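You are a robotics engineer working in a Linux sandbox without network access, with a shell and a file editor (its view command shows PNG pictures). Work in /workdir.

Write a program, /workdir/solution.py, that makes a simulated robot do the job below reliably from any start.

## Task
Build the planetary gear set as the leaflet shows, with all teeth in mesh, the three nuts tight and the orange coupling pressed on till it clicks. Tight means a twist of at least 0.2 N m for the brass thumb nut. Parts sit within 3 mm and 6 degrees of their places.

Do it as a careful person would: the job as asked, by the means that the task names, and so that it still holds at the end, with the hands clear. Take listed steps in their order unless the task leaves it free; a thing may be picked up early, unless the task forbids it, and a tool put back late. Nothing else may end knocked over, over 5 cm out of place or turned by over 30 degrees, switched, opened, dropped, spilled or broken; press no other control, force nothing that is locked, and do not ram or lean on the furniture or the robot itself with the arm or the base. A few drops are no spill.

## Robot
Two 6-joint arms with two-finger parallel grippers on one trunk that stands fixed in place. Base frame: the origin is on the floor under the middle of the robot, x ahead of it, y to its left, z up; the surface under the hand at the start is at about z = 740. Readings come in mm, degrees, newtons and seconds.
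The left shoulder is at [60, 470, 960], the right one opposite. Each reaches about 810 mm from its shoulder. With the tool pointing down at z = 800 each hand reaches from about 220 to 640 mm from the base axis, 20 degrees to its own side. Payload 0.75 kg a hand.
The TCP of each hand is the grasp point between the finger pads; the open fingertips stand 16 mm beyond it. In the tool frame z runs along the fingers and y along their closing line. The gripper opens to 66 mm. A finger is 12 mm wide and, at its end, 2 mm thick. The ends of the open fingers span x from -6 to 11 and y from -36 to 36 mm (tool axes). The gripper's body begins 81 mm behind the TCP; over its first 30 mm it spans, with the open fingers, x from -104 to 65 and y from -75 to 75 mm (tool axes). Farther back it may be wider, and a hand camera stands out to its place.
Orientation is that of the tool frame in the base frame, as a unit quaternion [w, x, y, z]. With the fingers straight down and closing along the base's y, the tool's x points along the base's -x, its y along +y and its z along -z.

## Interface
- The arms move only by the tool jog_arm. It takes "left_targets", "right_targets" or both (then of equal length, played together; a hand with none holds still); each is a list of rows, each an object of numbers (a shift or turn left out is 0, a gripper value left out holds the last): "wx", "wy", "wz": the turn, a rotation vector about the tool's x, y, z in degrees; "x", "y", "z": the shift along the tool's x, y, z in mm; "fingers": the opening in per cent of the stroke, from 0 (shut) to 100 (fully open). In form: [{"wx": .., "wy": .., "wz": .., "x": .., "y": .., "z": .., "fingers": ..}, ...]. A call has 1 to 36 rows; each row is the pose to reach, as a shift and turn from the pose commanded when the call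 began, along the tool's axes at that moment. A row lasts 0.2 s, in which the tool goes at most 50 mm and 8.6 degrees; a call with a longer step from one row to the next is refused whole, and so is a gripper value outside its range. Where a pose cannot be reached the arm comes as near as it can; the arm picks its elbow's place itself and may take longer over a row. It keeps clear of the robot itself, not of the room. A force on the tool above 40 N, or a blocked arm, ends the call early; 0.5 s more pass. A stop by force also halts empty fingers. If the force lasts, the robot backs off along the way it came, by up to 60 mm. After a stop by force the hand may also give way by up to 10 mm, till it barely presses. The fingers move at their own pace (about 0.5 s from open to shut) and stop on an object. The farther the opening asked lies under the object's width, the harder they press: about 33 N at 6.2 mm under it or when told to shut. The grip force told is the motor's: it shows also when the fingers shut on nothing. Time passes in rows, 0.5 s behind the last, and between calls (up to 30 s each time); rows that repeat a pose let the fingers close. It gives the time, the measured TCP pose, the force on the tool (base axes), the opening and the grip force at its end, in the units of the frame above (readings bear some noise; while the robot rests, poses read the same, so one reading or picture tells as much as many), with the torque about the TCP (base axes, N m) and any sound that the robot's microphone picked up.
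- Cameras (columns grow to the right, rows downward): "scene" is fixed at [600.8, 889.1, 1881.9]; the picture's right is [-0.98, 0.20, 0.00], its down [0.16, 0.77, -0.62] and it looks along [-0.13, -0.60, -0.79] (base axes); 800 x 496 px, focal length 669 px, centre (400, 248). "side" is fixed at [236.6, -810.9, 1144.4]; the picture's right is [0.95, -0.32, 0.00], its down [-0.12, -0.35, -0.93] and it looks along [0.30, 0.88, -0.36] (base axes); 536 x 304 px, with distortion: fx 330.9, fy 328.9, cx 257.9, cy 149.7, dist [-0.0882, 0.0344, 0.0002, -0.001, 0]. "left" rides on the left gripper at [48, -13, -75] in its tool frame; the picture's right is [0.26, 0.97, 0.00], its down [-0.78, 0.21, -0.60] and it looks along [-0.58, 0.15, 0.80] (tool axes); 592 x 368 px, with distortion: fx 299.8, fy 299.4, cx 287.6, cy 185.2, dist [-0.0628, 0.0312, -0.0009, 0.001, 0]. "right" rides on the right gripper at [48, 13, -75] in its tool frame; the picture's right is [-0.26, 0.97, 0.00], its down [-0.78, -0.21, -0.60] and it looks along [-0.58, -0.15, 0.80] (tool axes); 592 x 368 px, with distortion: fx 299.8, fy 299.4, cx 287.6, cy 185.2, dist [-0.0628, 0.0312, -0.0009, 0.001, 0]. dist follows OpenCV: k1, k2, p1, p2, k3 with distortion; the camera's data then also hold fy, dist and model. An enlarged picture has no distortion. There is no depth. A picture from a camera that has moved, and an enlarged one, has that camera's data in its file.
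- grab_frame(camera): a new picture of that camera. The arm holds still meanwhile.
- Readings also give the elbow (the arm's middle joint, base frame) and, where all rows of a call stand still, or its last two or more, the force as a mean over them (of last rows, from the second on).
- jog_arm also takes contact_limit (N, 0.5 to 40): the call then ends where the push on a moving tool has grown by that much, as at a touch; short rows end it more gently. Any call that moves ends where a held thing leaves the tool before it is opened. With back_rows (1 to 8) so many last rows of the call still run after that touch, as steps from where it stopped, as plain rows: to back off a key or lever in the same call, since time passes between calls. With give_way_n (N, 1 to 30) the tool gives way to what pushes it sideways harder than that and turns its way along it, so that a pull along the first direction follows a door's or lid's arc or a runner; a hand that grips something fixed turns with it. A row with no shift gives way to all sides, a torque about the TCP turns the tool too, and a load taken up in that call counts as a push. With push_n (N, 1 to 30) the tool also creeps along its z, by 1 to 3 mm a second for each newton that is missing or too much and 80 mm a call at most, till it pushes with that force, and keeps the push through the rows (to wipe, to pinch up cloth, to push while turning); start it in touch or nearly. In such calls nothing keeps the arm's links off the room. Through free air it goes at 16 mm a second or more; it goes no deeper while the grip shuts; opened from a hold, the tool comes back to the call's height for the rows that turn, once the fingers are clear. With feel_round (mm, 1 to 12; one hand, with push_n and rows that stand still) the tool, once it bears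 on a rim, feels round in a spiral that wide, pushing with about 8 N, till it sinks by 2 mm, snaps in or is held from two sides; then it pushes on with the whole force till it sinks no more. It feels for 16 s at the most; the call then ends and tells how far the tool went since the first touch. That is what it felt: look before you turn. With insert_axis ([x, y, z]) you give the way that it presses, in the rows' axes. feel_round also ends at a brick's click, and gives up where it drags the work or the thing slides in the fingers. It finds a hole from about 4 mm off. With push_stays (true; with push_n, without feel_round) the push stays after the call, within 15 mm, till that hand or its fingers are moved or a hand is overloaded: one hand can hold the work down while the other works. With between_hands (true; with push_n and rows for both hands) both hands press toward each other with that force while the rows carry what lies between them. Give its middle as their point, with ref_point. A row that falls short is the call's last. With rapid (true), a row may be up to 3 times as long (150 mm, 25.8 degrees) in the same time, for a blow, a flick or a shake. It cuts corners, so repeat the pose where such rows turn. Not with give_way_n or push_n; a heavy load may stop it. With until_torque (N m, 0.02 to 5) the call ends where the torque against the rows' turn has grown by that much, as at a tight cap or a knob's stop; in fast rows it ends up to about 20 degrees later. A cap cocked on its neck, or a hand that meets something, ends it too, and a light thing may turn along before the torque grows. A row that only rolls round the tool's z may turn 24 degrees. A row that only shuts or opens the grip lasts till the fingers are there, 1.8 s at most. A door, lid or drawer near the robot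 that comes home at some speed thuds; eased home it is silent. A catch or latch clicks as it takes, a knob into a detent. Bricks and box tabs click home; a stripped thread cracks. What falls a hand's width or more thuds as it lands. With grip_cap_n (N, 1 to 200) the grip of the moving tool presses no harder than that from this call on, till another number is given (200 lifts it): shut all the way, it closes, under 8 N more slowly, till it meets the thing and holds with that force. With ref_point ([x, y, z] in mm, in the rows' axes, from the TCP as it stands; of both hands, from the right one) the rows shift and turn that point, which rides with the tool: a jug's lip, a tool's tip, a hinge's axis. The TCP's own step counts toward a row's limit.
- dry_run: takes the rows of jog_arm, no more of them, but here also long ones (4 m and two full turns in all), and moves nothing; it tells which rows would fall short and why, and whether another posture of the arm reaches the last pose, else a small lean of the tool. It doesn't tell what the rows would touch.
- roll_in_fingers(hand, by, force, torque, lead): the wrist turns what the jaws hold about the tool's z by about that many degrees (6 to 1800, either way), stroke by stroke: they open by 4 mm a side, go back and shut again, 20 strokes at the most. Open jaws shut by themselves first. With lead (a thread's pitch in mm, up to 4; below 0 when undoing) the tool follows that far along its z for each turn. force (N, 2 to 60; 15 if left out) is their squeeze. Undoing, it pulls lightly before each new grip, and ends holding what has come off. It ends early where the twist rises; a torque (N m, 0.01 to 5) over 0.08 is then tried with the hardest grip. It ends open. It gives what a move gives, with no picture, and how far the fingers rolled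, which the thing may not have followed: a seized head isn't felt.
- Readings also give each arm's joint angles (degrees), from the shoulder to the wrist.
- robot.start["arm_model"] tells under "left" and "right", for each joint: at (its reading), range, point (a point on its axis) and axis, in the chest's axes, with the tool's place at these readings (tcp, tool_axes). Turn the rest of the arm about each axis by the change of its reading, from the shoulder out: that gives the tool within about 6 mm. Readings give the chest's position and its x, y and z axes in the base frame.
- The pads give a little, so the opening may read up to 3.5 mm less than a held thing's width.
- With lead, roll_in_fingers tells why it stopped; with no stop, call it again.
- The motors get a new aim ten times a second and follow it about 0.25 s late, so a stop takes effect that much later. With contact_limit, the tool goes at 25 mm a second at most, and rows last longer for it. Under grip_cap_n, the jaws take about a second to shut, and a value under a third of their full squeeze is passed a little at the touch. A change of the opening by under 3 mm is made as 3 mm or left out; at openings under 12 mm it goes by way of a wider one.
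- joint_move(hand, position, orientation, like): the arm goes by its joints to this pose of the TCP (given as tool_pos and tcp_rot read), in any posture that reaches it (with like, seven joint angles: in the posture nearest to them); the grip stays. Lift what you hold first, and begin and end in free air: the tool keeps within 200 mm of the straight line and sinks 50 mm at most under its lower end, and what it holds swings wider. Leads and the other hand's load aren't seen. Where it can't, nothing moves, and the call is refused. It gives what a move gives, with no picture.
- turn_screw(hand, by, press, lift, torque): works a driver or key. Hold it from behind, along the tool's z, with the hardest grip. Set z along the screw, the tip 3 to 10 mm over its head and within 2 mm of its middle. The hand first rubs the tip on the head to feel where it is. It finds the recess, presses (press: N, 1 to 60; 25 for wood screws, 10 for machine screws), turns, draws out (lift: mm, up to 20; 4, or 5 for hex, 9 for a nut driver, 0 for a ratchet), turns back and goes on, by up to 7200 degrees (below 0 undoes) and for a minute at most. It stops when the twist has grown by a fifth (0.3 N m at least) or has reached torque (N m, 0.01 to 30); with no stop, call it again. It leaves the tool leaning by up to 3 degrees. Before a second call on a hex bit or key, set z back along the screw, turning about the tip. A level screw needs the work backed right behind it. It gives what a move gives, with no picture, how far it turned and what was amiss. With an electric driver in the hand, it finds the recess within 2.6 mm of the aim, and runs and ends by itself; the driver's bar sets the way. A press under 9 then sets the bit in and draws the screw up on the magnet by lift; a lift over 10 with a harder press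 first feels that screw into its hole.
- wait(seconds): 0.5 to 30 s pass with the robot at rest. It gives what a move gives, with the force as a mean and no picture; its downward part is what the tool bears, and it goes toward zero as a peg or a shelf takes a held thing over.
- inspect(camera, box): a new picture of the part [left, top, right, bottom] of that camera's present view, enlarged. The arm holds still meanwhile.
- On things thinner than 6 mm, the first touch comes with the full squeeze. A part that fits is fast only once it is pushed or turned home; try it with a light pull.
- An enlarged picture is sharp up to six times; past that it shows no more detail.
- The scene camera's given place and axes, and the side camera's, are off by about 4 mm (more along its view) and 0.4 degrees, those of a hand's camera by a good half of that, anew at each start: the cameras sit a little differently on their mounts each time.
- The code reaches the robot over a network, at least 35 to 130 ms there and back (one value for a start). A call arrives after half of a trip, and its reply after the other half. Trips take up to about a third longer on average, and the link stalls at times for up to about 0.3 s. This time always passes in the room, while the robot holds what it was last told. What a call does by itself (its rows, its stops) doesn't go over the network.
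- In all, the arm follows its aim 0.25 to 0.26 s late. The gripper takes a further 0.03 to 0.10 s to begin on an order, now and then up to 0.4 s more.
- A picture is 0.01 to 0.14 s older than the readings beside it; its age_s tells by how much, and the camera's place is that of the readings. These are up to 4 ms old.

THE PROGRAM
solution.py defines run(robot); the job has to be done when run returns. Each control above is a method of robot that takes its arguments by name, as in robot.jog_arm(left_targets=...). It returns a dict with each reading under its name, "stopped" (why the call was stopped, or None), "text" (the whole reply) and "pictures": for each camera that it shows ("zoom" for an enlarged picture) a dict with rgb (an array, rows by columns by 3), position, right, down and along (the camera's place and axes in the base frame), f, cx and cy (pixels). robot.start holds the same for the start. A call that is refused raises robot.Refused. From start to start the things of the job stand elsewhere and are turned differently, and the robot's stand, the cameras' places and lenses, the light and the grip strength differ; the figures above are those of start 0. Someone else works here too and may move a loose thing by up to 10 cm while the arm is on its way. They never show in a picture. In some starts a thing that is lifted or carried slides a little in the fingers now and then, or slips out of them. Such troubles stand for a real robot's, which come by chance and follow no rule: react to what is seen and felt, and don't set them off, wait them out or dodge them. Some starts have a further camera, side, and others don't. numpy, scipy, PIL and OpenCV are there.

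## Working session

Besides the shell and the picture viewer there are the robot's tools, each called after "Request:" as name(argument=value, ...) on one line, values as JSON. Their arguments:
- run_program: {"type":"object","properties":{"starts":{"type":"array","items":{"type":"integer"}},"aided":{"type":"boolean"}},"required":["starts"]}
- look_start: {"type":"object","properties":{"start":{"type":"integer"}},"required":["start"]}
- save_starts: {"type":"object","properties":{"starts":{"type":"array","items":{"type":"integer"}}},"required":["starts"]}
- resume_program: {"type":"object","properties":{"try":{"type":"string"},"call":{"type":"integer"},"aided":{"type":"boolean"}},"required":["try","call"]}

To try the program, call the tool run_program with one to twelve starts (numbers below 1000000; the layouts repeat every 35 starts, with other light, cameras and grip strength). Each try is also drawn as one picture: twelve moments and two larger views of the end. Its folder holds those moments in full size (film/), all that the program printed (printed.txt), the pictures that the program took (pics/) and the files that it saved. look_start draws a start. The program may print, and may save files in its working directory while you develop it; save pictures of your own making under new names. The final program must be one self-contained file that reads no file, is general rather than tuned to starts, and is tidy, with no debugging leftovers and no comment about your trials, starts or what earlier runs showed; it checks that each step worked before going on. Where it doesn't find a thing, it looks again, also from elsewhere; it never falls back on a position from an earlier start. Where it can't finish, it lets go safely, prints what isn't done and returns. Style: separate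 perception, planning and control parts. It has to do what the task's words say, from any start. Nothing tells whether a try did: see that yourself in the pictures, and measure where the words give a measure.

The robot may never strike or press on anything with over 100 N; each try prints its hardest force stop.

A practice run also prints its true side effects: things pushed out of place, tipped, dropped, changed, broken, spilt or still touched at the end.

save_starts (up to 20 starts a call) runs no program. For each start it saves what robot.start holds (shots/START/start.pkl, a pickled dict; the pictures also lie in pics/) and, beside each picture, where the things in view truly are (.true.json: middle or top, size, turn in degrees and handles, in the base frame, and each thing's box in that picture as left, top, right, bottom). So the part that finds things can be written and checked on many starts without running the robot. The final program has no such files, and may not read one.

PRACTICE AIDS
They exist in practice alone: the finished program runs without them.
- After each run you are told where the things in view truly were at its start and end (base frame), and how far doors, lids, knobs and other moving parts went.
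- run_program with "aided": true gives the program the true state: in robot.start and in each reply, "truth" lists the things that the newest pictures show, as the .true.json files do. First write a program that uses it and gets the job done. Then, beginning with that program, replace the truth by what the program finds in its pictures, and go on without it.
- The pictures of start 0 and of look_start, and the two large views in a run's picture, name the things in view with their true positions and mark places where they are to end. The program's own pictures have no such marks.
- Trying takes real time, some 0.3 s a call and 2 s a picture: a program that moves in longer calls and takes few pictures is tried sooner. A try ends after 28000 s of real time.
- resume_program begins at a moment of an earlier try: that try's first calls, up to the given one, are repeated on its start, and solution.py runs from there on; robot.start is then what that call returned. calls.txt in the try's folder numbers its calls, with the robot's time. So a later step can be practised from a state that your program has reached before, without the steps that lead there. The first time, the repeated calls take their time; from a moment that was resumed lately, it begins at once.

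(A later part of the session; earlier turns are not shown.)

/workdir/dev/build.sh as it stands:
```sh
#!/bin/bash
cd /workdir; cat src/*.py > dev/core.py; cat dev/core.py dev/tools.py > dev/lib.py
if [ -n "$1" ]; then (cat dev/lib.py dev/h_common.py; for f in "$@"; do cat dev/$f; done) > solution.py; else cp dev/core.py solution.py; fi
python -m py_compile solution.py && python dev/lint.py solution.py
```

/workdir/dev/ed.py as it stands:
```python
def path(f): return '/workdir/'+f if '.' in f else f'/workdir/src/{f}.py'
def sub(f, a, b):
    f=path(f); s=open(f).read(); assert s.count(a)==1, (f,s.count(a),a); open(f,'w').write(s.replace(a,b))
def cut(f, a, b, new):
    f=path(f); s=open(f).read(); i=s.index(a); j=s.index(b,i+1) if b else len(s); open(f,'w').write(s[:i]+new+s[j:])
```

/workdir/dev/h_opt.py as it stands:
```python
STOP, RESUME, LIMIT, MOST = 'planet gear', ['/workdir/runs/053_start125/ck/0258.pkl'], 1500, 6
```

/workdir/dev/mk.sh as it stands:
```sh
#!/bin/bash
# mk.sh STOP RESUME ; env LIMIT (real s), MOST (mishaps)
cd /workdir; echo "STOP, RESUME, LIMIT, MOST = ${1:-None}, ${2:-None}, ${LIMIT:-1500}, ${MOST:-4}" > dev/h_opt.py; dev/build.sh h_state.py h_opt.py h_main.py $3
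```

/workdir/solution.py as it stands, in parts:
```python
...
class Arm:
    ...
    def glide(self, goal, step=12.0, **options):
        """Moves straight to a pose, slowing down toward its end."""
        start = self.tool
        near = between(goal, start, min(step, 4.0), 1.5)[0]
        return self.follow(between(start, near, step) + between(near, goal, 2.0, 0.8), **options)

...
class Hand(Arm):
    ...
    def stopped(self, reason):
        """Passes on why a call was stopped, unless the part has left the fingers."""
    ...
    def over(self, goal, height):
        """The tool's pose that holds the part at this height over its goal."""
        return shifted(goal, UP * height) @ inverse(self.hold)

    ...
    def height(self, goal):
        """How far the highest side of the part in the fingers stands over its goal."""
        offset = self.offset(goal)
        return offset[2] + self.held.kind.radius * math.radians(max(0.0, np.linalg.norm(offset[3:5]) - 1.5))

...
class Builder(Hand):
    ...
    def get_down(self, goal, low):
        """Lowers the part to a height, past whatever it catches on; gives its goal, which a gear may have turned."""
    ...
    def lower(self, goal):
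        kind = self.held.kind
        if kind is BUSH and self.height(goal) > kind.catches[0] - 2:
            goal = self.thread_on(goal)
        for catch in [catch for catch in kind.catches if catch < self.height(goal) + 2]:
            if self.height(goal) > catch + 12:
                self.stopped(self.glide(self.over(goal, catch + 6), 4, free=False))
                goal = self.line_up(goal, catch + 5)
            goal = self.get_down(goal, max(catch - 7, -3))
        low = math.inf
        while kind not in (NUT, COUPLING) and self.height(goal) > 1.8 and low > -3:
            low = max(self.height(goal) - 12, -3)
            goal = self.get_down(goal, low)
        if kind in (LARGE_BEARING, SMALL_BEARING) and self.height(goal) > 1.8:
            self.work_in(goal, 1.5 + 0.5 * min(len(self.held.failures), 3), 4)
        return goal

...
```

```bash
cd /workdir; W=130 dev/lg 053_start120 496 560 'loose|gripped|identify' | head -52; grep -h STOP runs/053_start120/log.txt | cut -c1-120
```

```text
 497 786.2 held 0.82 n70 [0. 0. -0. 0. -0. 0.1]
 498 786.2 align [1.6 0.5 53.7 0.2 0.4 0.4] asm 0.80 n76 [0.2 -0. -0.] carrier 0.67 56.4
 500 787.8 align [2.7 0.3 50.6 0.1 -0.2 0.3] asm 0.76 n78 [-0. -0.3 0.] carrier 0.68 56.4
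 502 789.0 align [0.6 0.8 49.8 0.1 -0.1 0.1] asm 0.75 n74 [0.2 -0. 0.1] carrier 0.66 56.4
 503 790.7 sink 40.0 [-1.8 0.8 46. -0.1 0.2 -0.4] F [-3.7 1.3 11.8]
 504 790.7 held 0.80 n68 [0.5 0.2 0.3 -0. -0.5 0.4]
 505 794.8 ! work 1.5 4 [1. 0.7 38.6 0.1 -0.8 -0.1] F [5.9 -4.7 -4.5]
 506 795.6 sink 38.6 [-0. 0.5 37.5 -0.2 -0.1 -0.1] F [10.3 -8.7 -9.7]
 507 795.6 held 0.85 n69 [-0.1 0.1 -0.7 0.7 0.2 -0.]
 509 797.3 align [-0.9 0.1 34.1 -0.1 0.4 -0.6] asm 0.74 n61 [0.6 -0.3 -0.1] carrier 0.67 56.8
 510 799.5 ~off l [-0.2 -0.9 9.3] [-0.25, -1.04, -0.03, 0.38, 0.64, 0.38] sag [-0.1, -0.1, 0.5, -0.3, 0.4, -0.5] True
 511 799.5 align [-0.9 -0. 34.1 -0.5 0.5 -0.7] asm 0.73 n61 [0.3 -0.2 -0.] carrier 0.65 56.7
 512 802.4 !! STOP stopped in row 12 (left hand): the force on the tool passed its limit at 41 N (the readings are from after the
 512 802.4 sink 10.5 [-1.4 0.2 33.5 -0.7 0.7 -0.5] F [-4.5 2.5 1.2]
 513 805.5 !! STOP stopped in row 13 (left hand): the force on the tool passed its limit at 41 N (the readings are from after the
 513 805.5 sink 7.0 [-1.6 0.3 33. -0.4 0.9 -0.5] F [-0.6 -0.4 6.4]
 514 805.5 held 0.65 n68 [0.1 0.2 0.2 0.4 -0.8 0.5]
 515 809.6 ! work 1.5 4 [-1.6 0.4 33.2 0.1 0.3 -0.1] F [-1.5 -0.1 6.1]
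 516 812.9 !! STOP stopped in row 12 (left hand): the force on the tool passed its limit at 48 N (the readings are from after the
 516 812.9 sink 10.5 [-1.7 0.3 33. -0.3 1.1 -0.2] F [-4.3 4.6 1.9]
 517 816.1 !! STOP stopped in row 13 (left hand): the force on the tool passed its limit at 41 N (the readings are from after the
 517 816.1 sink 7.0 [-1.7 0.4 32.9 -0.3 1.3 0.] F [-4.1 3. 2.1]
 518 816.1 held 0.77 n65 [1.1 0.3 1.7 -0.2 -1.8 -0.1]
 519 820.2 ! work 3.0 6 [-0.9 0.7 33.8 0.2 0.1 -0.5] F [-2. 1.9 5.5]
 520 823.2 !! STOP stopped in row 12 (left hand): the force on the tool passed its limit at 50 N (the readings are from after the
 520 823.2 sink 10.5 [-0.9 0.7 33.6 -0.4 0.8 -0.3] F [-4.4 2.4 2.9]
 521 826.2 !! STOP stopped in row 13 (left hand): the force on the tool passed its limit at 48 N (the readings are from after the
 521 826.2 sink 7.0 [-0.9 0.7 33.5 -0.4 1.2 -0.1] F [-4.7 3.7 2.9]
 522 826.2 held 0.81 n66 [0.1 0.1 0.6 0.5 -1.3 0.1]
 523 830.4 ! work 1.5 9 [-0.9 0.7 34.1 -0.1 0. -0.1] F [-5.9 3.1 11.]
 524 833.2 !! STOP stopped in row 11 (left hand): the force on the tool passed its limit at 50 N (the readings are from after the
 524 833.2 sink 10.5 [-0.8 0.8 34. -0.3 0.3 0.] F [-4.6 4. 2.6]
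 525 835.9 !! STOP stopped in row 11 (left hand): the force on the tool passed its limit at 51 N (the readings are from after the
 525 835.9 sink 7.0 [-0.9 0.7 33.9 -0.3 0.7 0.] F [-5.3 3.5 3.7]
 526 835.9 held 0.80 n65 [0.1 0.1 0.3 0.5 -0.9 -0.1]
 527 840.1 ! work 3.0 9 [-1. 0.7 33.9 0.1 0.1 -0.5] F [-7.6 5.7 10.5]
 528 842.9 !! STOP stopped in row 11 (left hand): the force on the tool passed its limit at 48 N (the readings are from after the
 528 842.9 sink 10.5 [-0.9 0.8 33.9 -0.3 0.4 -0.2] F [-4.3 3.2 2.9]
 529 845.7 !! STOP stopped in row 12 (left hand): the force on the tool passed its limit at 51 N (the readings are from after the
 529 845.7 sink 7.0 [-1. 0.8 33.7 -0.6 1. -0.1] F [-6. 3.8 2.8]
 530 845.7 held 0.81 n64 [0.2 0.1 0.4 0.7 -1.1 0.]
 530 845.7 !! MISHAP the ring gear caught on its way in
 533 855.3 ~off l [-0. 0.3 -4.3] [0.23, 0.54, -0.04, -0.35, -0.65, 0.19] sag [-0.1, 0.1, 0.5, -0.4, 0.0, -0.4] True
 534 855.3 held 0.85 n67 [-0.6 -0.4 -0.6 0.1 0.9 -0.4]
 535 856.6 sink 6.0 [-0.3 -0.9 2.7 0.1 0.1 0.3] F [-10. 0.7 -1.]
 536 857.8 sink -3.0 [-4.1 -0.7 0.2 -0.2 0.6 0.] F [-11.7 -0.5 9.5]
 539 862.9 CHECK housing
 543 871.6 asm 0.73 n253 [0.1 -0.4 0.2] carrier 0.68 56.9
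 544 871.6 seated 0.79 n81 [0.1 0.3 0.5 0.1 -0.1 0.2]
 545 871.6 seated 0.81 n77 [0.3 0.2 0.1 -0.1 -0.1 0.1]
 546 871.6 seated 0.80 n81 [0. 0.2 0.2 -0.1 0. 0.1]
 546 871.6 MESH True [0.8, 0.0, -0.1] carrier 0.68 56.9
 127  206.9 !! STOP stopped in row 3 (left hand): the force on the tool passed its limit at 40 N (the readings are from 
 129  209.2 !! STOP stopped in row 2 (left hand): the force on the tool passed its limit at 40 N (the readings are from 
 131  211.3 !! STOP stopped in row 2 (left hand): the force on the tool passed its limit at 40 N (the readings are from 
 133  213.5 !! STOP stopped in row 2 (left hand): the force on the tool passed its limit at 40 N (the readings are from 
 134  215.1 !! STOP stopped in row 3 (left hand): the force on the tool passed its limit at 40 N (the readings are from 
 137  218.5 !! STOP stopped in row 2 (left hand): the force on the tool passed its limit at 40 N (the readings are from 
 512  802.4 !! STOP stopped in row 12 (left hand): the force on the tool passed its limit at 41 N (the readings are from
 513  805.5 !! STOP stopped in row 13 (left hand): the force on the tool passed its limit at 41 N (the readings are from
 516  812.9 !! STOP stopped in row 12 (left hand): the force on the tool passed its limit at 48 N (the readings are from
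 517  816.1 !! STOP stopped in row 13 (left hand): the force on the tool passed its limit at 41 N (the readings are from
 520  823.2 !! STOP stopped in row 12 (left hand): the force on the tool passed its limit at 50 N (the readings are from
 521  826.2 !! STOP stopped in row 13 (left hand): the force on the tool passed its limit at 48 N (the readings are from
 524  833.2 !! STOP stopped in row 11 (left hand): the force on the tool passed its limit at 50 N (the readings are from
 525  835.9 !! STOP stopped in row 11 (left hand): the force on the tool passed its limit at 51 N (the readings are from
 528  842.9 !! STOP stopped in row 11 (left hand): the force on the tool passed its limit at 48 N (the readings are from
 529  845.7 !! STOP stopped in row 12 (left hand): the force on the tool passed its limit at 51 N (the readings are from
 664 1057.6 !! STOP stopped in row 6 (left hand): the held thing left the tool; the commanded pose is now the measured o
```

```bash
cd /workdir/dev; cat > e.py <<'E'
from ed import *
sub('k_hand', '''                self.stopped(self.glide(self.over(goal, catch + 6), 4, free=False))
''', '''                self.stopped(self.glide(self.over(goal, catch + 6), 4, free=False))
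                while self.height(goal) > catch + 10:                   # it binds on what guides it
                    goal = self.get_down(goal, max(self.height(goal) - 9, catch + 5))
''')
E
python e.py; cd ..; dev/build.sh; awk 'length>120' solution.py; python -m pyflakes solution.py 2>/dev/null | head; rm -rf /tmp/src_054; cp -r src /tmp/src_054; LIMIT=6000 MOST=40 dev/mk.sh None None; df -h /workdir | tail -1; du -sh runs
```

```text
/dev/vda        252G   14G   68G  17% /
12G	runs
```

Request:
run_program(starts=[126,127,128,130,131,132,133,135,136,138,139,140])

```text
start 126: the program ran to its end; ended at 1535 s after 929 calls; force stops 0; side effects: none; picture: runs/055_start126/film.png
truly, at the start (base frame, mm): gear housing middle [445.0, 100.0, 790.0], turned -95.0 degrees; large bearing middle [282.0, 121.0, 746.0], turned 42.0 degrees; planet carrier middle [324.0, 383.0, 762.0], turned 175.0 degrees; planet pin middle [380.0, 239.0, 756.0], turned 173.0 degrees; bronze bush middle [540.0, 220.0, 749.0], turned -174.0 degrees; planet gear middle [255.0, 211.0, 748.0], turned -102.0 degrees; planet pin middle [559.0, 160.0, 756.0], turned -178.0 degrees; bronze bush middle [578.0, 333.0, 749.0], turned -90.0 degrees; planet gear middle [406.0, 515.0, 748.0], turned 43.0 degrees; planet pin middle [606.0, 176.0, 756.0], turned 163.0 degrees; bronze bush middle [377.0, 273.0, 749.0], turned -178.0 degrees; planet gear middle [253.0, 299.0, 748.0], turned 121.0 degrees; ring gear middle [469.0, -107.0, 749.0], turned -85.0 degrees; sun gear shaft middle [275.0, -8.0, 775.0], turned -60.0 degrees; carrier top middle [611.0, -255.0, 745.0], turned 66.0 degrees; housing cover middle [310.0, -117.0, 756.0], turned -88.0 degrees
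truly, at the end (base frame, mm): gear housing middle [422.0, 114.0, 790.0], turned -97.0 degrees; large bearing middle [422.0, 110.0, 776.0], turned 55.0 degrees; planet carrier middle [416.0, 107.0, 793.0], turned -155.0 degrees; planet pin middle [447.0, 93.0, 802.0], turned 168.0 degrees; bronze bush middle [447.0, 93.0, 803.0], turned 172.0 degrees; planet gear middle [425.0, 140.0, 804.0], turned -4.0 degrees; planet pin middle [425.0, 140.0, 802.0], turned 170.0 degrees; bronze bush middle [395.0, 98.0, 803.0], turned -139.0 degrees; planet gear middle [447.0, 92.0, 804.0], turned -4.0 degrees; planet pin middle [395.0, 98.0, 802.0], turned 143.0 degrees; bronze bush middle [425.0, 140.0, 803.0], turned 160.0 degrees; planet gear middle [395.0, 98.0, 804.0], turned -99.0 degrees; ring gear middle [413.0, 106.0, 803.0], turned 23.0 degrees; sun gear shaft middle [422.0, 110.0, 831.0], turned -21.0 degrees; carrier top middle [423.0, 118.0, 816.0], turned 84.0 degrees; housing cover middle [413.0, 106.0, 828.0], turned 23.0 degrees
Trying again: the planet pin is not where it was.
Trying again: the bronze bush is not where it was.
Trying again: the sun gear shaft slipped out of the fingers.
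Trying again: the thumb nut does not come down on the table.
Trying again: the thumb nut does not come down on the table.
Trying again: the ring gear does not come down on the table.
Trying again: the housing cover is not where it was.
Trying again: the carrier top slipped out of the fingers.
The gear set is built.

start 127: the program ran to its end; ended at 1601 s after 981 calls; force stops 4, the hardest at 40 N; side effects: none; picture: runs/055_start127/film.png
truly, at the start (base frame, mm): gear housing middle [481.0, 50.0, 790.0], turned 1.0 degrees; large bearing middle [404.0, 304.0, 746.0], turned 163.0 degrees; planet carrier middle [580.0, 484.0, 762.0], turned 116.0 degrees; planet pin middle [593.0, 119.0, 756.0], turned 29.0 degrees; bronze bush middle [331.0, 295.0, 749.0], turned -168.0 degrees; planet gear middle [277.0, 279.0, 748.0], turned 117.0 degrees; planet pin middle [479.0, 376.0, 756.0], turned 35.0 degrees; bronze bush middle [401.0, 438.0, 749.0], turned 22.0 degrees; planet gear middle [338.0, 152.0, 748.0], turned -75.0 degrees; planet pin middle [487.0, 272.0, 756.0], turned -131.0 degrees; bronze bush middle [619.0, 331.0, 749.0], turned 115.0 degrees; planet gear middle [459.0, 199.0, 748.0], turned 173.0 degrees; ring gear middle [520.0, -147.0, 749.0], turned 172.0 degrees; sun gear shaft middle [349.0, 244.0, 775.0], turned -84.0 degrees; carrier top middle [526.0, -308.0, 745.0], turned 43.0 degrees; housing cover middle [338.0, -156.0, 756.0], turned 178.0 degrees
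truly, at the end (base frame, mm): gear housing middle [410.0, 128.0, 790.0], turned 5.0 degrees; large bearing middle [414.0, 129.0, 776.0], turned 145.0 degrees; planet carrier middle [418.0, 135.0, 793.0], turned 64.0 degrees; planet pin middle [385.0, 127.0, 802.0], turned -9.0 degrees; bronze bush middle [431.0, 103.0, 803.0], turned 170.0 degrees; planet gear middle [428.0, 155.0, 804.0], turned 81.0 degrees; planet pin middle [431.0, 103.0, 802.0], turned 7.0 degrees; bronze bush middle [428.0, 155.0, 803.0], turned 4.0 degrees; planet gear middle [385.0, 127.0, 804.0], turned -62.0 degrees; planet pin middle [428.0, 155.0, 803.0], turned -128.0 degrees; bronze bush middle [385.0, 127.0, 803.0], turned 97.0 degrees; planet gear middle [431.0, 104.0, 804.0], turned 131.0 degrees; ring gear middle [419.0, 138.0, 803.0], turned -115.0 degrees; sun gear shaft middle [414.0, 128.0, 831.0], turned -101.0 degrees; carrier top middle [418.0, 135.0, 816.0], turned 62.0 degrees; housing cover middle [418.0, 138.0, 828.0], turned -115.0 degrees
Trying again: the planet carrier is not where it was.
Trying again: the ring gear does not sit in its place.
Trying again: the thumb nut slipped out of the fingers.
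The gear set is built.

start 128: the program ran to its end; ended at 1570 s after 945 calls; force stops 5, the hardest at 40 N; side effects: none; picture: runs/055_start128/film.png
truly, at the start (base frame, mm): gear housing middle [484.0, 49.0, 790.0], turned -88.0 degrees; large bearing middle [346.0, 225.0, 746.0], turned 179.0 degrees; planet carrier middle [613.0, 346.0, 762.0], turned 69.0 degrees; planet pin middle [641.0, 32.0, 756.0], turned -112.0 degrees; bronze bush middle [351.0, 64.0, 749.0], turned 53.0 degrees; planet gear middle [382.0, 316.0, 748.0], turned -173.0 degrees; planet pin middle [303.0, 176.0, 756.0], turned -108.0 degrees; bronze bush middle [405.0, 165.0, 749.0], turned -20.0 degrees; planet gear middle [293.0, -39.0, 748.0], turned -5.0 degrees; planet pin middle [258.0, 246.0, 756.0], turned 63.0 degrees; bronze bush middle [421.0, 261.0, 749.0], turned 132.0 degrees; planet gear middle [370.0, 377.0, 748.0], turned -178.0 degrees; ring gear middle [536.0, -167.0, 749.0], turned -2.0 degrees; sun gear shaft middle [286.0, 21.0, 775.0], turned -178.0 degrees; carrier top middle [495.0, -382.0, 745.0], turned -118.0 degrees; housing cover middle [333.0, -171.0, 756.0], turned 62.0 degrees
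truly, at the end (base frame, mm): gear housing middle [393.0, 134.0, 790.0], turned -94.0 degrees; large bearing middle [393.0, 130.0, 776.0], turned 174.0 degrees; planet carrier middle [393.0, 137.0, 793.0], turned 90.0 degrees; planet pin middle [393.0, 160.0, 802.0], turned -79.0 degrees; bronze bush middle [419.0, 114.0, 803.0], turned 78.0 degrees; planet gear middle [419.0, 115.0, 804.0], turned 161.0 degrees; bronze bush middle [392.0, 159.0, 803.0], turned -6.0 degrees; planet gear middle [367.0, 115.0, 804.0], turned 19.0 degrees; bronze bush middle [367.0, 114.0, 803.0], turned 97.0 degrees; planet gear middle [392.0, 159.0, 804.0], turned 138.0 degrees; ring gear middle [383.0, 125.0, 803.0], turned 26.0 degrees; sun gear shaft middle [392.0, 130.0, 831.0], turned -149.0 degrees; carrier top middle [399.0, 126.0, 816.0], turned -30.0 degrees; housing cover middle [401.0, 125.0, 828.0], turned 146.0 degrees; small bearing middle [392.0, 130.0, 844.0], turned 170.0 degrees; brass thumb nut middle [447.0, 93.0, 838.0], turned -155.0 degrees
The gear set is built.

start 130: the program ran to its end; ended at 1674 s after 1040 calls; force stops 2, the hardest at 40 N; side effects: none; picture: runs/055_start130/film.png
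truly, at the start (base frame, mm): gear housing middle [476.0, -56.0, 790.0], turned -94.0 degrees; large bearing middle [287.0, 10.0, 746.0], turned -168.0 degrees; planet carrier middle [535.0, 348.0, 763.0], turned 166.0 degrees; planet pin middle [306.0, 346.0, 756.0], turned 69.0 degrees; bronze bush middle [411.0, 170.0, 749.0], turned -87.0 degrees; planet gear middle [434.0, 247.0, 748.0], turned -81.0 degrees; planet pin middle [450.0, 202.0, 756.0], turned -110.0 degrees; bronze bush middle [370.0, 357.0, 749.0], turned 107.0 degrees; planet gear middle [314.0, 238.0, 748.0], turned -138.0 degrees; planet pin middle [551.0, 79.0, 756.0], turned -143.0 degrees; bronze bush middle [275.0, -51.0, 749.0], turned -15.0 degrees; planet gear middle [650.0, 270.0, 748.0], turned -89.0 degrees; ring gear middle [504.0, -301.0, 749.0], turned 1.0 degrees; sun gear shaft middle [598.0, 16.0, 775.0], turned 179.0 degrees; carrier top middle [515.0, -532.0, 745.0], turned -163.0 degrees; housing cover middle [334.0, -294.0, 756.0], turned -83.0 degrees
truly, at the end (base frame, mm): gear housing middle [418.0, -121.0, 790.0], turned -93.0 degrees; large bearing middle [418.0, -125.0, 776.0], turned 171.0 degrees; planet carrier middle [419.0, -118.0, 793.0], turned 85.0 degrees; planet pin middle [442.0, -142.0, 802.0], turned 28.0 degrees; bronze bush middle [391.0, -139.0, 803.0], turned -141.0 degrees; planet gear middle [420.0, -95.0, 804.0], turned -113.0 degrees; planet pin middle [421.0, -95.0, 802.0], turned -143.0 degrees; bronze bush middle [442.0, -142.0, 803.0], turned 62.0 degrees; planet gear middle [443.0, -142.0, 804.0], turned 125.0 degrees; planet pin middle [391.0, -138.0, 802.0], turned 164.0 degrees; bronze bush middle [421.0, -95.0, 803.0], turned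 -32.0 degrees; planet gear middle [391.0, -138.0, 804.0], turned 174.0 degrees; ring gear middle [409.0, -130.0, 803.0], turned 27.0 degrees; sun gear shaft middle [418.0, -125.0, 831.0], turned 141.0 degrees; carrier top middle [424.0, -130.0, 816.0], turned -35.0 degrees; housing cover middle [418.0, -115.0, 828.0], turned -93.0 degrees
Trying again: the housing cover caught on its way in.
The gear set is built.

start 131: the program ran to its end; ended at 1690 s after 1063 calls; force stops 4, the hardest at 40 N; side effects: none; picture: runs/055_start131/film.png
truly, at the start (base frame, mm): gear housing middle [505.0, -49.0, 790.0], turned -91.0 degrees; large bearing middle [427.0, 128.0, 746.0], turned 83.0 degrees; planet carrier middle [732.0, 251.0, 762.0], turned -97.0 degrees; planet pin middle [669.0, 244.0, 756.0], turned 93.0 degrees; bronze bush middle [635.0, -161.0, 749.0], turned -175.0 degrees; planet gear middle [312.0, 217.0, 748.0], turned -145.0 degrees; planet pin middle [415.0, 328.0, 756.0], turned -12.0 degrees; bronze bush middle [401.0, 202.0, 749.0], turned -96.0 degrees; planet gear middle [389.0, 269.0, 748.0], turned 86.0 degrees; planet pin middle [364.0, -28.0, 756.0], turned -48.0 degrees; bronze bush middle [449.0, 199.0, 749.0], turned 147.0 degrees; planet gear middle [628.0, 200.0, 748.0], turned -110.0 degrees; ring gear middle [516.0, -265.0, 749.0], turned -88.0 degrees; sun gear shaft middle [382.0, 19.0, 775.0], turned 179.0 degrees; carrier top middle [674.0, -339.0, 745.0], turned -21.0 degrees; housing cover middle [330.0, -265.0, 756.0], turned 39.0 degrees
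truly, at the end (base frame, mm): gear housing middle [440.0, -157.0, 790.0], turned -98.0 degrees; large bearing middle [440.0, -161.0, 776.0], turned 34.0 degrees; planet carrier middle [432.0, -164.0, 793.0], turned -157.0 degrees; planet pin middle [463.0, -178.0, 802.0], turned 30.0 degrees; bronze bush middle [463.0, -178.0, 803.0], turned -162.0 degrees; planet gear middle [412.0, -172.0, 804.0], turned 163.0 degrees; planet pin middle [443.0, -131.0, 802.0], turned -59.0 degrees; bronze bush middle [443.0, -131.0, 803.0], turned -138.0 degrees; planet gear middle [464.0, -178.0, 804.0], turned -4.0 degrees; planet pin middle [412.0, -172.0, 802.0], turned -54.0 degrees; bronze bush middle [412.0, -173.0, 803.0], turned 91.0 degrees; planet gear middle [443.0, -131.0, 804.0], turned -173.0 degrees; ring gear middle [441.0, -151.0, 803.0], turned -98.0 degrees; sun gear shaft middle [439.0, -160.0, 831.0], turned 171.0 degrees; carrier top middle [445.0, -165.0, 816.0], turned -37.0 degrees; housing cover middle [432.0, -166.0, 828.0], turned 34.0 degrees
The gear set is built.

start 132: the program ran to its end; ended at 1554 s after 973 calls; force stops 10, the hardest at 40 N; side effects: none; picture: runs/055_start132/film.png
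truly, at the start (base frame, mm): gear housing middle [531.0, -8.0, 790.0], turned -95.0 degrees; large bearing middle [446.0, 161.0, 746.0], turned 1.0 degrees; planet carrier middle [766.0, 325.0, 762.0], turned 114.0 degrees; planet pin middle [561.0, 112.0, 756.0], turned -26.0 degrees; bronze bush middle [521.0, 183.0, 749.0], turned 116.0 degrees; planet gear middle [364.0, 169.0, 748.0], turned 72.0 degrees; planet pin middle [674.0, 87.0, 756.0], turned 110.0 degrees; bronze bush middle [301.0, 110.0, 749.0], turned -114.0 degrees; planet gear middle [638.0, 454.0, 748.0], turned 49.0 degrees; planet pin middle [355.0, 367.0, 756.0], turned -119.0 degrees; bronze bush middle [535.0, 291.0, 749.0], turned 161.0 degrees; planet gear middle [404.0, 295.0, 748.0], turned -166.0 degrees; ring gear middle [570.0, -195.0, 749.0], turned -90.0 degrees; sun gear shaft middle [368.0, 104.0, 775.0], turned -171.0 degrees; carrier top middle [729.0, -251.0, 745.0], turned -106.0 degrees; housing cover middle [419.0, -193.0, 756.0], turned -91.0 degrees
truly, at the end (base frame, mm): gear housing middle [425.0, 159.0, 790.0], turned -93.0 degrees; large bearing middle [425.0, 155.0, 776.0], turned -2.0 degrees; planet carrier middle [431.0, 151.0, 793.0], turned -31.0 degrees; planet pin middle [451.0, 139.0, 802.0], turned -14.0 degrees; bronze bush middle [399.0, 140.0, 803.0], turned 89.0 degrees; planet gear middle [425.0, 184.0, 804.0], turned 69.0 degrees; planet pin middle [426.0, 185.0, 802.0], turned 151.0 degrees; bronze bush middle [426.0, 184.0, 803.0], turned -82.0 degrees; planet gear middle [399.0, 140.0, 804.0], turned 21.0 degrees; planet pin middle [399.0, 140.0, 802.0], turned -158.0 degrees; bronze bush middle [451.0, 139.0, 803.0], turned 140.0 degrees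; planet gear middle [450.0, 139.0, 804.0], turned -170.0 degrees; ring gear middle [425.0, 165.0, 803.0], turned -93.0 degrees; sun gear shaft middle [425.0, 155.0, 831.0], turned -156.0 degrees; carrier top middle [431.0, 151.0, 816.0], turned -31.0 degrees; housing cover middle [425.0, 165.0, 828.0], turned -93.0 degrees
The gear set is built.

start 133: the program ran to its end; ended at 1564 s after 999 calls; force stops 20, the hardest at 40 N; side effects: none; picture: runs/055_start133/film.png
truly, at the start (base frame, mm): gear housing middle [499.0, 10.0, 790.0], turned -90.0 degrees; large bearing middle [376.0, 187.0, 746.0], turned -42.0 degrees; planet carrier middle [637.0, 232.0, 762.0], turned -126.0 degrees; planet pin middle [322.0, 35.0, 756.0], turned -114.0 degrees; bronze bush middle [478.0, 340.0, 749.0], turned 127.0 degrees; planet gear middle [473.0, 278.0, 748.0], turned -45.0 degrees; planet pin middle [718.0, 333.0, 756.0], turned -153.0 degrees; bronze bush middle [629.0, -33.0, 749.0], turned 139.0 degrees; planet gear middle [386.0, 259.0, 748.0], turned 37.0 degrees; planet pin middle [300.0, -55.0, 756.0], turned -137.0 degrees; bronze bush middle [385.0, 324.0, 749.0], turned 34.0 degrees; planet gear middle [286.0, 254.0, 748.0], turned -4.0 degrees; ring gear middle [536.0, -199.0, 749.0], turned -165.0 degrees; sun gear shaft middle [367.0, -42.0, 775.0], turned -140.0 degrees; carrier top middle [549.0, -379.0, 745.0], turned -4.0 degrees; housing cover middle [366.0, -202.0, 756.0], turned -90.0 degrees
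truly, at the end (base frame, mm): gear housing middle [422.0, -119.0, 790.0], turned -90.0 degrees; large bearing middle [422.0, -122.0, 776.0], turned -87.0 degrees; planet carrier middle [415.0, -126.0, 793.0], turned -153.0 degrees; planet pin middle [447.0, -139.0, 802.0], turned -123.0 degrees; bronze bush middle [395.0, -136.0, 803.0], turned 71.0 degrees; planet gear middle [395.0, -136.0, 804.0], turned -108.0 degrees; planet pin middle [423.0, -92.0, 802.0], turned 137.0 degrees; bronze bush middle [423.0, -92.0, 803.0], turned 103.0 degrees; planet gear middle [423.0, -92.0, 804.0], turned 15.0 degrees; planet pin middle [395.0, -136.0, 802.0], turned -155.0 degrees; bronze bush middle [447.0, -139.0, 803.0], turned -2.0 degrees; planet gear middle [447.0, -139.0, 804.0], turned -84.0 degrees; ring gear middle [413.0, -128.0, 803.0], turned 30.0 degrees; sun gear shaft middle [422.0, -123.0, 831.0], turned -151.0 degrees; carrier top middle [428.0, -126.0, 816.0], turned -33.0 degrees; housing cover middle [422.0, -113.0, 828.0], turned -90.0 degrees
Trying again: the fingers missed the bronze bush.
The gear set is built.

start 135: the program ran to its end; ended at 1557 s after 973 calls; force stops 7, the hardest at 40 N; side effects: none; picture: runs/055_start135/film.png
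truly, at the start (base frame, mm): gear housing middle [490.0, -14.0, 790.0], turned -91.0 degrees; large bearing middle [287.0, -30.0, 746.0], turned 82.0 degrees; planet carrier middle [670.0, 359.0, 762.0], turned 25.0 degrees; planet pin middle [450.0, 169.0, 756.0], turned 73.0 degrees; bronze bush middle [313.0, 52.0, 749.0], turned -162.0 degrees; planet gear middle [321.0, 108.0, 748.0], turned 37.0 degrees; planet pin middle [392.0, 93.0, 756.0], turned 73.0 degrees; bronze bush middle [354.0, 350.0, 749.0], turned -93.0 degrees; planet gear middle [284.0, 347.0, 748.0], turned 134.0 degrees; planet pin middle [442.0, 310.0, 756.0], turned 72.0 degrees; bronze bush middle [480.0, 434.0, 749.0], turned 72.0 degrees; planet gear middle [274.0, 219.0, 748.0], turned -151.0 degrees; ring gear middle [540.0, -210.0, 749.0], turned -142.0 degrees; sun gear shaft middle [397.0, 154.0, 775.0], turned 134.0 degrees; carrier top middle [503.0, -405.0, 745.0], turned -24.0 degrees; housing cover middle [323.0, -240.0, 756.0], turned -91.0 degrees
truly, at the end (base frame, mm): gear housing middle [395.0, 123.0, 790.0], turned -94.0 degrees; large bearing middle [395.0, 119.0, 776.0], turned 102.0 degrees; planet carrier middle [402.0, 116.0, 793.0], turned -30.0 degrees; planet pin middle [421.0, 104.0, 802.0], turned 71.0 degrees; bronze bush middle [421.0, 104.0, 803.0], turned -143.0 degrees; planet gear middle [395.0, 149.0, 804.0], turned 42.0 degrees; planet pin middle [395.0, 149.0, 802.0], turned 74.0 degrees; bronze bush middle [370.0, 104.0, 803.0], turned -137.0 degrees; planet gear middle [370.0, 104.0, 804.0], turned 160.0 degrees; planet pin middle [370.0, 104.0, 802.0], turned 50.0 degrees; bronze bush middle [395.0, 149.0, 803.0], turned 13.0 degrees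; planet gear middle [421.0, 105.0, 804.0], turned -152.0 degrees; ring gear middle [396.0, 129.0, 803.0], turned -94.0 degrees; sun gear shaft middle [395.0, 119.0, 831.0], turned 141.0 degrees; carrier top middle [395.0, 127.0, 816.0], turned 91.0 degrees; housing cover middle [396.0, 129.0, 828.0], turned -94.0 degrees
Trying again: the fingers missed the gear housing.
The gear set is built.

start 136: the program ran to its end; ended at 1428 s after 863 calls; force stops 4, the hardest at 40 N; side effects: none; picture: runs/055_start136/film.png
truly, at the start (base frame, mm): gear housing middle [518.0, 43.0, 790.0], turned -83.0 degrees; large bearing middle [397.0, 405.0, 746.0], turned 28.0 degrees; planet carrier middle [628.0, 445.0, 762.0], turned 111.0 degrees; planet pin middle [434.0, 318.0, 756.0], turned -54.0 degrees; bronze bush middle [370.0, 17.0, 749.0], turned 172.0 degrees; planet gear middle [313.0, 340.0, 748.0], turned -167.0 degrees; planet pin middle [616.0, 332.0, 756.0], turned -94.0 degrees; bronze bush middle [614.0, 210.0, 749.0], turned -122.0 degrees; planet gear middle [476.0, 194.0, 748.0], turned 141.0 degrees; planet pin middle [408.0, 203.0, 756.0], turned 129.0 degrees; bronze bush middle [280.0, 263.0, 749.0], turned 55.0 degrees; planet gear middle [312.0, 424.0, 748.0], turned 17.0 degrees; ring gear middle [539.0, -314.0, 749.0], turned -66.0 degrees; sun gear shaft middle [332.0, 88.0, 775.0], turned -119.0 degrees; carrier top middle [296.0, -344.0, 745.0], turned 5.0 degrees; housing cover middle [363.0, -188.0, 756.0], turned -85.0 degrees
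truly, at the end (base frame, mm): gear housing middle [393.0, 134.0, 790.0], turned -86.0 degrees; large bearing middle [393.0, 130.0, 776.0], turned -7.0 degrees; planet carrier middle [393.0, 138.0, 793.0], turned 96.0 degrees; planet pin middle [391.0, 160.0, 802.0], turned -73.0 degrees; bronze bush middle [391.0, 159.0, 803.0], turned -97.0 degrees; planet gear middle [390.0, 159.0, 804.0], turned 173.0 degrees; planet pin middle [370.0, 112.0, 802.0], turned -158.0 degrees; bronze bush middle [370.0, 112.0, 803.0], turned -147.0 degrees; planet gear middle [421.0, 118.0, 804.0], turned 125.0 degrees; planet pin middle [421.0, 117.0, 802.0], turned 128.0 degrees; bronze bush middle [421.0, 117.0, 803.0], turned 72.0 degrees; planet gear middle [370.0, 113.0, 804.0], turned 29.0 degrees; ring gear middle [393.0, 140.0, 803.0], turned -87.0 degrees; sun gear shaft middle [393.0, 130.0, 831.0], turned -101.0 degrees; carrier top middle [393.0, 137.0, 816.0], turned 96.0 degrees; housing cover middle [393.0, 140.0, 828.0], turned -86.0 degrees
Trying again: the planet carrier is not where it was.
The gear set is built.

start 138: the program ran to its end; ended at 718 s after 514 calls; force stops 1, the hardest at 40 N; side effects: none; picture: runs/055_start138/film.png
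truly, at the start (base frame, mm): gear housing middle [492.0, 153.0, 790.0], turned -92.0 degrees; large bearing middle [323.0, 147.0, 746.0], turned -24.0 degrees; planet carrier middle [628.0, 512.0, 762.0], turned -53.0 degrees; planet pin middle [419.0, 331.0, 756.0], turned -36.0 degrees; bronze bush middle [283.0, 236.0, 749.0], turned 63.0 degrees; planet gear middle [472.0, 594.0, 748.0], turned 136.0 degrees; planet pin middle [407.0, 386.0, 756.0], turned -73.0 degrees; bronze bush middle [374.0, 257.0, 749.0], turned 135.0 degrees; planet gear middle [252.0, 321.0, 748.0], turned -157.0 degrees; planet pin middle [386.0, 155.0, 756.0], turned -60.0 degrees; bronze bush middle [312.0, 413.0, 749.0], turned 102.0 degrees; planet gear middle [395.0, 513.0, 748.0], turned 15.0 degrees; ring gear middle [537.0, -21.0, 749.0], turned -86.0 degrees; sun gear shaft middle [469.0, 440.0, 775.0], turned -117.0 degrees; carrier top middle [705.0, -140.0, 745.0], turned 36.0 degrees; housing cover middle [340.0, -49.0, 756.0], turned -85.0 degrees
truly, at the end (base frame, mm): gear housing middle [451.0, 196.0, 790.0], turned -90.0 degrees; large bearing middle [451.0, 192.0, 776.0], turned -24.0 degrees; planet carrier middle [445.0, 188.0, 793.0], turned -147.0 degrees; planet pin middle [450.0, 222.0, 802.0], turned -66.0 degrees; bronze bush middle [478.0, 178.0, 803.0], turned 75.0 degrees; planet gear middle [478.0, 178.0, 804.0], turned 97.0 degrees; planet pin middle [478.0, 178.0, 802.0], turned -88.0 degrees; bronze bush middle [450.0, 222.0, 803.0], turned 139.0 degrees; planet gear middle [427.0, 176.0, 804.0], turned -119.0 degrees; planet pin middle [427.0, 176.0, 802.0], turned -68.0 degrees; bronze bush middle [427.0, 176.0, 803.0], turned 105.0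 degrees; planet gear middle [450.0, 223.0, 804.0], turned -46.0 degrees; ring gear middle [447.0, 203.0, 845.0], turned -94.0 degrees; sun gear shaft middle [469.0, 440.0, 775.0], turned -117.0 degrees; carrier top middle [705.0, -140.0, 745.0], turned 36.0 degrees; housing cover middle [330.0, -292.0, 756.0], turned -107.0 degrees
Trying again: the planet gear slipped out of the fingers.
Trying again: the ring gear caught on its way in.
Trying again: the ring gear slipped out of the fingers.
Stopping: the housing was not found.
Not mounted: ring gear, sun gear shaft, carrier top, housing cover, small bearing, thumb nut, orange coupling.

start 139: the program ran to its end; ended at 1539 s after 961 calls; force stops 0; side effects: none; picture: runs/055_start139/film.png
truly, at the start (base frame, mm): gear housing middle [497.0, 108.0, 790.0], turned -87.0 degrees; large bearing middle [326.0, 202.0, 746.0], turned -127.0 degrees; planet carrier middle [561.0, 523.0, 762.0], turned 93.0 degrees; planet pin middle [465.0, 241.0, 756.0], turned -150.0 degrees; bronze bush middle [390.0, 368.0, 749.0], turned -120.0 degrees; planet gear middle [420.0, 302.0, 748.0], turned 83.0 degrees; planet pin middle [548.0, 384.0, 760.0], turned -54.0 degrees; bronze bush middle [326.0, 527.0, 749.0], turned 47.0 degrees; planet gear middle [335.0, 86.0, 748.0], turned -164.0 degrees; planet pin middle [607.0, 144.0, 756.0], turned 70.0 degrees; bronze bush middle [294.0, 365.0, 749.0], turned -152.0 degrees; planet gear middle [323.0, 437.0, 748.0], turned -90.0 degrees; ring gear middle [503.0, -191.0, 749.0], turned -168.0 degrees; sun gear shaft middle [367.0, 7.0, 775.0], turned -174.0 degrees; carrier top middle [394.0, -370.0, 745.0], turned -162.0 degrees; housing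 cover middle [320.0, -114.0, 756.0], turned -162.0 degrees
truly, at the end (base frame, mm): gear housing middle [400.0, 128.0, 790.0], turned -92.0 degrees; large bearing middle [400.0, 124.0, 776.0], turned -141.0 degrees; planet carrier middle [400.0, 131.0, 793.0], turned 90.0 degrees; planet pin middle [373.0, 109.0, 802.0], turned 176.0 degrees; bronze bush middle [425.0, 109.0, 803.0], turned -144.0 degrees; planet gear middle [400.0, 154.0, 804.0], turned 48.0 degrees; bronze bush middle [400.0, 154.0, 803.0], turned -20.0 degrees; planet gear middle [425.0, 108.0, 804.0], turned -166.0 degrees; planet pin middle [400.0, 154.0, 802.0], turned 81.0 degrees; bronze bush middle [373.0, 109.0, 803.0], turned 170.0 degrees; planet gear middle [374.0, 109.0, 804.0], turned -93.0 degrees; ring gear middle [400.0, 134.0, 803.0], turned -92.0 degrees; sun gear shaft middle [399.0, 124.0, 831.0], turned -159.0 degrees; carrier top middle [393.0, 120.0, 816.0], turned -151.0 degrees; housing cover middle [400.0, 133.0, 828.0], turned -92.0 degrees; small bearing middle [400.0, 124.0, 844.0], turned -56.0 degrees
Trying again: the fingers slid off the nut.
The gear set is built.

start 140: the program ran to its end; ended at 1441 s after 885 calls; force stops 4, the hardest at 40 N; side effects: none; picture: runs/055_start140/film.png
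truly, at the start (base frame, mm): gear housing middle [489.0, 44.0, 790.0], turned -92.0 degrees; large bearing middle [431.0, 230.0, 746.0], turned -111.0 degrees; planet carrier middle [472.0, 442.0, 762.0], turned 176.0 degrees; planet pin middle [543.0, 169.0, 756.0], turned -72.0 degrees; bronze bush middle [491.0, 276.0, 749.0], turned 170.0 degrees; planet gear middle [297.0, 392.0, 748.0], turned -13.0 degrees; planet pin middle [671.0, 353.0, 756.0], turned -100.0 degrees; bronze bush middle [373.0, 359.0, 749.0], turned -44.0 degrees; planet gear middle [324.0, -14.0, 748.0], turned -109.0 degrees; planet pin middle [438.0, 351.0, 756.0], turned 20.0 degrees; bronze bush middle [477.0, 369.0, 749.0], turned 54.0 degrees; planet gear middle [404.0, 308.0, 748.0], turned 176.0 degrees; ring gear middle [522.0, -142.0, 749.0], turned 6.0 degrees; sun gear shaft middle [278.0, 331.0, 775.0], turned 134.0 degrees; carrier top middle [599.0, -301.0, 745.0], turned 168.0 degrees; housing cover middle [318.0, -160.0, 756.0], turned -86.0 degrees
truly, at the end (base frame, mm): gear housing middle [408.0, 129.0, 790.0], turned -88.0 degrees; large bearing middle [408.0, 125.0, 776.0], turned -123.0 degrees; planet carrier middle [408.0, 133.0, 793.0], turned 93.0 degrees; planet pin middle [435.0, 112.0, 802.0], turned -87.0 degrees; bronze bush middle [434.0, 112.0, 803.0], turned 149.0 degrees; planet gear middle [383.0, 109.0, 804.0], turned 8.0 degrees; planet pin middle [406.0, 156.0, 802.0], turned -166.0 degrees; bronze bush middle [382.0, 109.0, 803.0], turned -89.0 degrees; planet gear middle [435.0, 112.0, 804.0], turned -89.0 degrees; planet pin middle [383.0, 109.0, 802.0], turned -10.0 degrees; bronze bush middle [406.0, 156.0, 803.0], turned 25.0 degrees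; planet gear middle [406.0, 156.0, 804.0], turned 151.0 degrees; ring gear middle [400.0, 120.0, 803.0], turned 32.0 degrees; sun gear shaft middle [408.0, 126.0, 831.0], turned 130.0 degrees; carrier top middle [401.0, 122.0, 816.0], turned -147.0 degrees; housing cover middle [408.0, 135.0, 828.0], turned -88.0 degrees
Trying again: the ring gear is not where it was.
Trying again: the small bearing is not where it was.
The gear set is built.
```

```bash
cd /workdir; n=$(grep "ring gear caught" runs/055_start138/log.txt | head -1 | awk '{print $1}'); W=140 dev/lg 055_start138 $((n-42)) 600 'identify' | tail -75
```

```text
 459 639.0 pulled [-217.2 34.7 0.] (324 7)
 461 644.3 asm 0.74 n271 [-0.1 0.1 -0.4] carrier 0.66 62.9
 462 644.3 seated 0.84 n81 [0.3 -0. 0.6 0.3 0.3 0.4]
 463 644.3 seated 0.84 n79 [0.2 -0.6 0.6 0.3 -0. -0.6]
 464 644.3 seated 0.86 n81 [-0.3 -0.3 0.9 -0. -0.4 0.2]
 464 644.3 MESH True [0.5, 0.9, 1.4] carrier 0.66 62.9
 464 644.3 MOUNT left ring gear (324 7) cost 4.9 head -53 lean 18 -> (453 195)
 466 649.4 loose 0.87 [-1.7 3.2 -0.8 0. -0. 1.7]
 469 653.1 gripped w 12.5 F 33.2 err [0.4 -0.1 -0.6]
 470 654.9 ~off l [-2.3 4.9 -10.7] [0.0, 1.06, 0.11, 0.37, 0.44, -0.17] sag [0.0, 0.6, 0.3, 0.1, 0.1, 0.1] True
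 471 654.9 held 0.89 n32 [0.7 0. -0.9 -0.9 -1.4 -0.2]
 473 659.9 held 0.82 n32 [-0. 0.2 -0.1 0. -0.1 -0.1]
 475 661.7 held 0.84 n32 [-0. 0.1 0. 0.1 -0. -0.]
 476 661.7 align [-0.6 2.6 53.6 -0. -0.4 -0.7] asm 0.77 n48 [-0.5 -0. -0.3] carrier 0.61 62.4
 478 662.8 align [-0.4 1.2 51.6 -0. -0.2 -0.6] asm 0.79 n48 [-0.2 -0.1 -0.1] carrier 0.60 62.1
 480 663.7 align [1.1 -1.4 51.4 -0.4 -0.3 0.2] asm 0.78 n45 [-0.2 -0. -0.] carrier 0.59 62.2
 482 664.7 align [0.7 -1.1 50.3 -0.2 -0.1 0.2] asm 0.80 n45 [-0.4 -0. -0.2] carrier 0.58 62.2
 484 665.6 align [0.6 -0.6 49.4 -0.1 -0.2 0.2] asm 0.82 n44 [-0.6 -0.1 -0.3] carrier 0.59 62.2
 485 667.2 sink 40.0 [1.5 -3.3 46.5 -0.9 -0.4 0.3] F [-3.4 1.7 7.]
 486 667.2 held 0.83 n32 [-0.1 0.4 0.5 0.6 0.6 -0.1]
 487 671.3 ! work 1.5 4 [-0.9 0.7 42.6 0.3 0.6 0.7] F [6.9 -3.9 3.6]
 488 672.2 sink 40.0 [-0.8 0.2 42.3 0.1 0.4 0.4] F [-0.3 1.6 5.8]
 489 672.2 held 0.76 n31 [0.2 -0.4 0.5 -3.9 0.3 -0.1]
 490 676.2 ! work 3.0 6 [-0.9 1.6 41.2 0.6 0.8 0.6] F [6.5 -3.3 4.5]
 491 677.2 sink 40.0 [-0.8 1.4 41. 0.1 0.4 0.6] F [8.3 -3.3 -1.8]
 492 677.2 held 0.71 n31 [0.2 -1.2 -0.2 -4.9 -0.4 0.3]
 493 681.2 ! work 1.5 9 [-0.4 1.3 41.3 0.4 0.7 1.] F [4.5 0. 9.3]
 494 682.1 sink 40.0 [-0.4 1.1 41.1 0.3 0.7 1.] F [-0.6 1.8 7.4]
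 495 682.1 held 0.66 n30 [-0. -1. -0.1 -5.1 -0.1 0.1]
 496 686.1 ! work 3.0 9 [-0.6 1.8 40.9 0.5 0.5 1.] F [-3.3 1.9 6.8]
 497 687.1 sink 40.0 [-0.6 1.6 40.9 0.4 0.5 1.] F [-6.4 4.2 2.]
 498 687.1 held 0.77 n30 [-0.1 -0.8 0.5 -4.6 -0. 0.]
 498 687.1 !! MISHAP the ring gear caught on its way in
 500 690.5 !! STOP stopped in row 5 (left hand): the held thing left the tool; the commanded pose is now the measured one
 500 690.5 ~off l [136.2 -225. 123.1] [-24.38, 15.05, -55.31, -2.69, 36.66, 18.91] sag [0.0, 0.5, 0.4, 0.3, 0.1, 0.4] False
 500 690.5 !! MISHAP the ring gear slipped out of the fingers
 500 690.5 CHECK housing
 503 694.7 REFIND housing
 505 697.5 housing fit 0.50 n674 (453 196) -91
 507 701.0 housing fit 0.49 n655 (453 196) 150
 507 701.0 housing fit 0.48 n661 (453 197) 151
 509 705.8 housing fit 0.48 n855 (453 196) 150
 511 709.9 housing fit 0.50 n661 (451 196) -90
 513 713.6 housing fit 0.46 n752 (454 195) -90
 514 718.2 END real 1089 cpu 72
```

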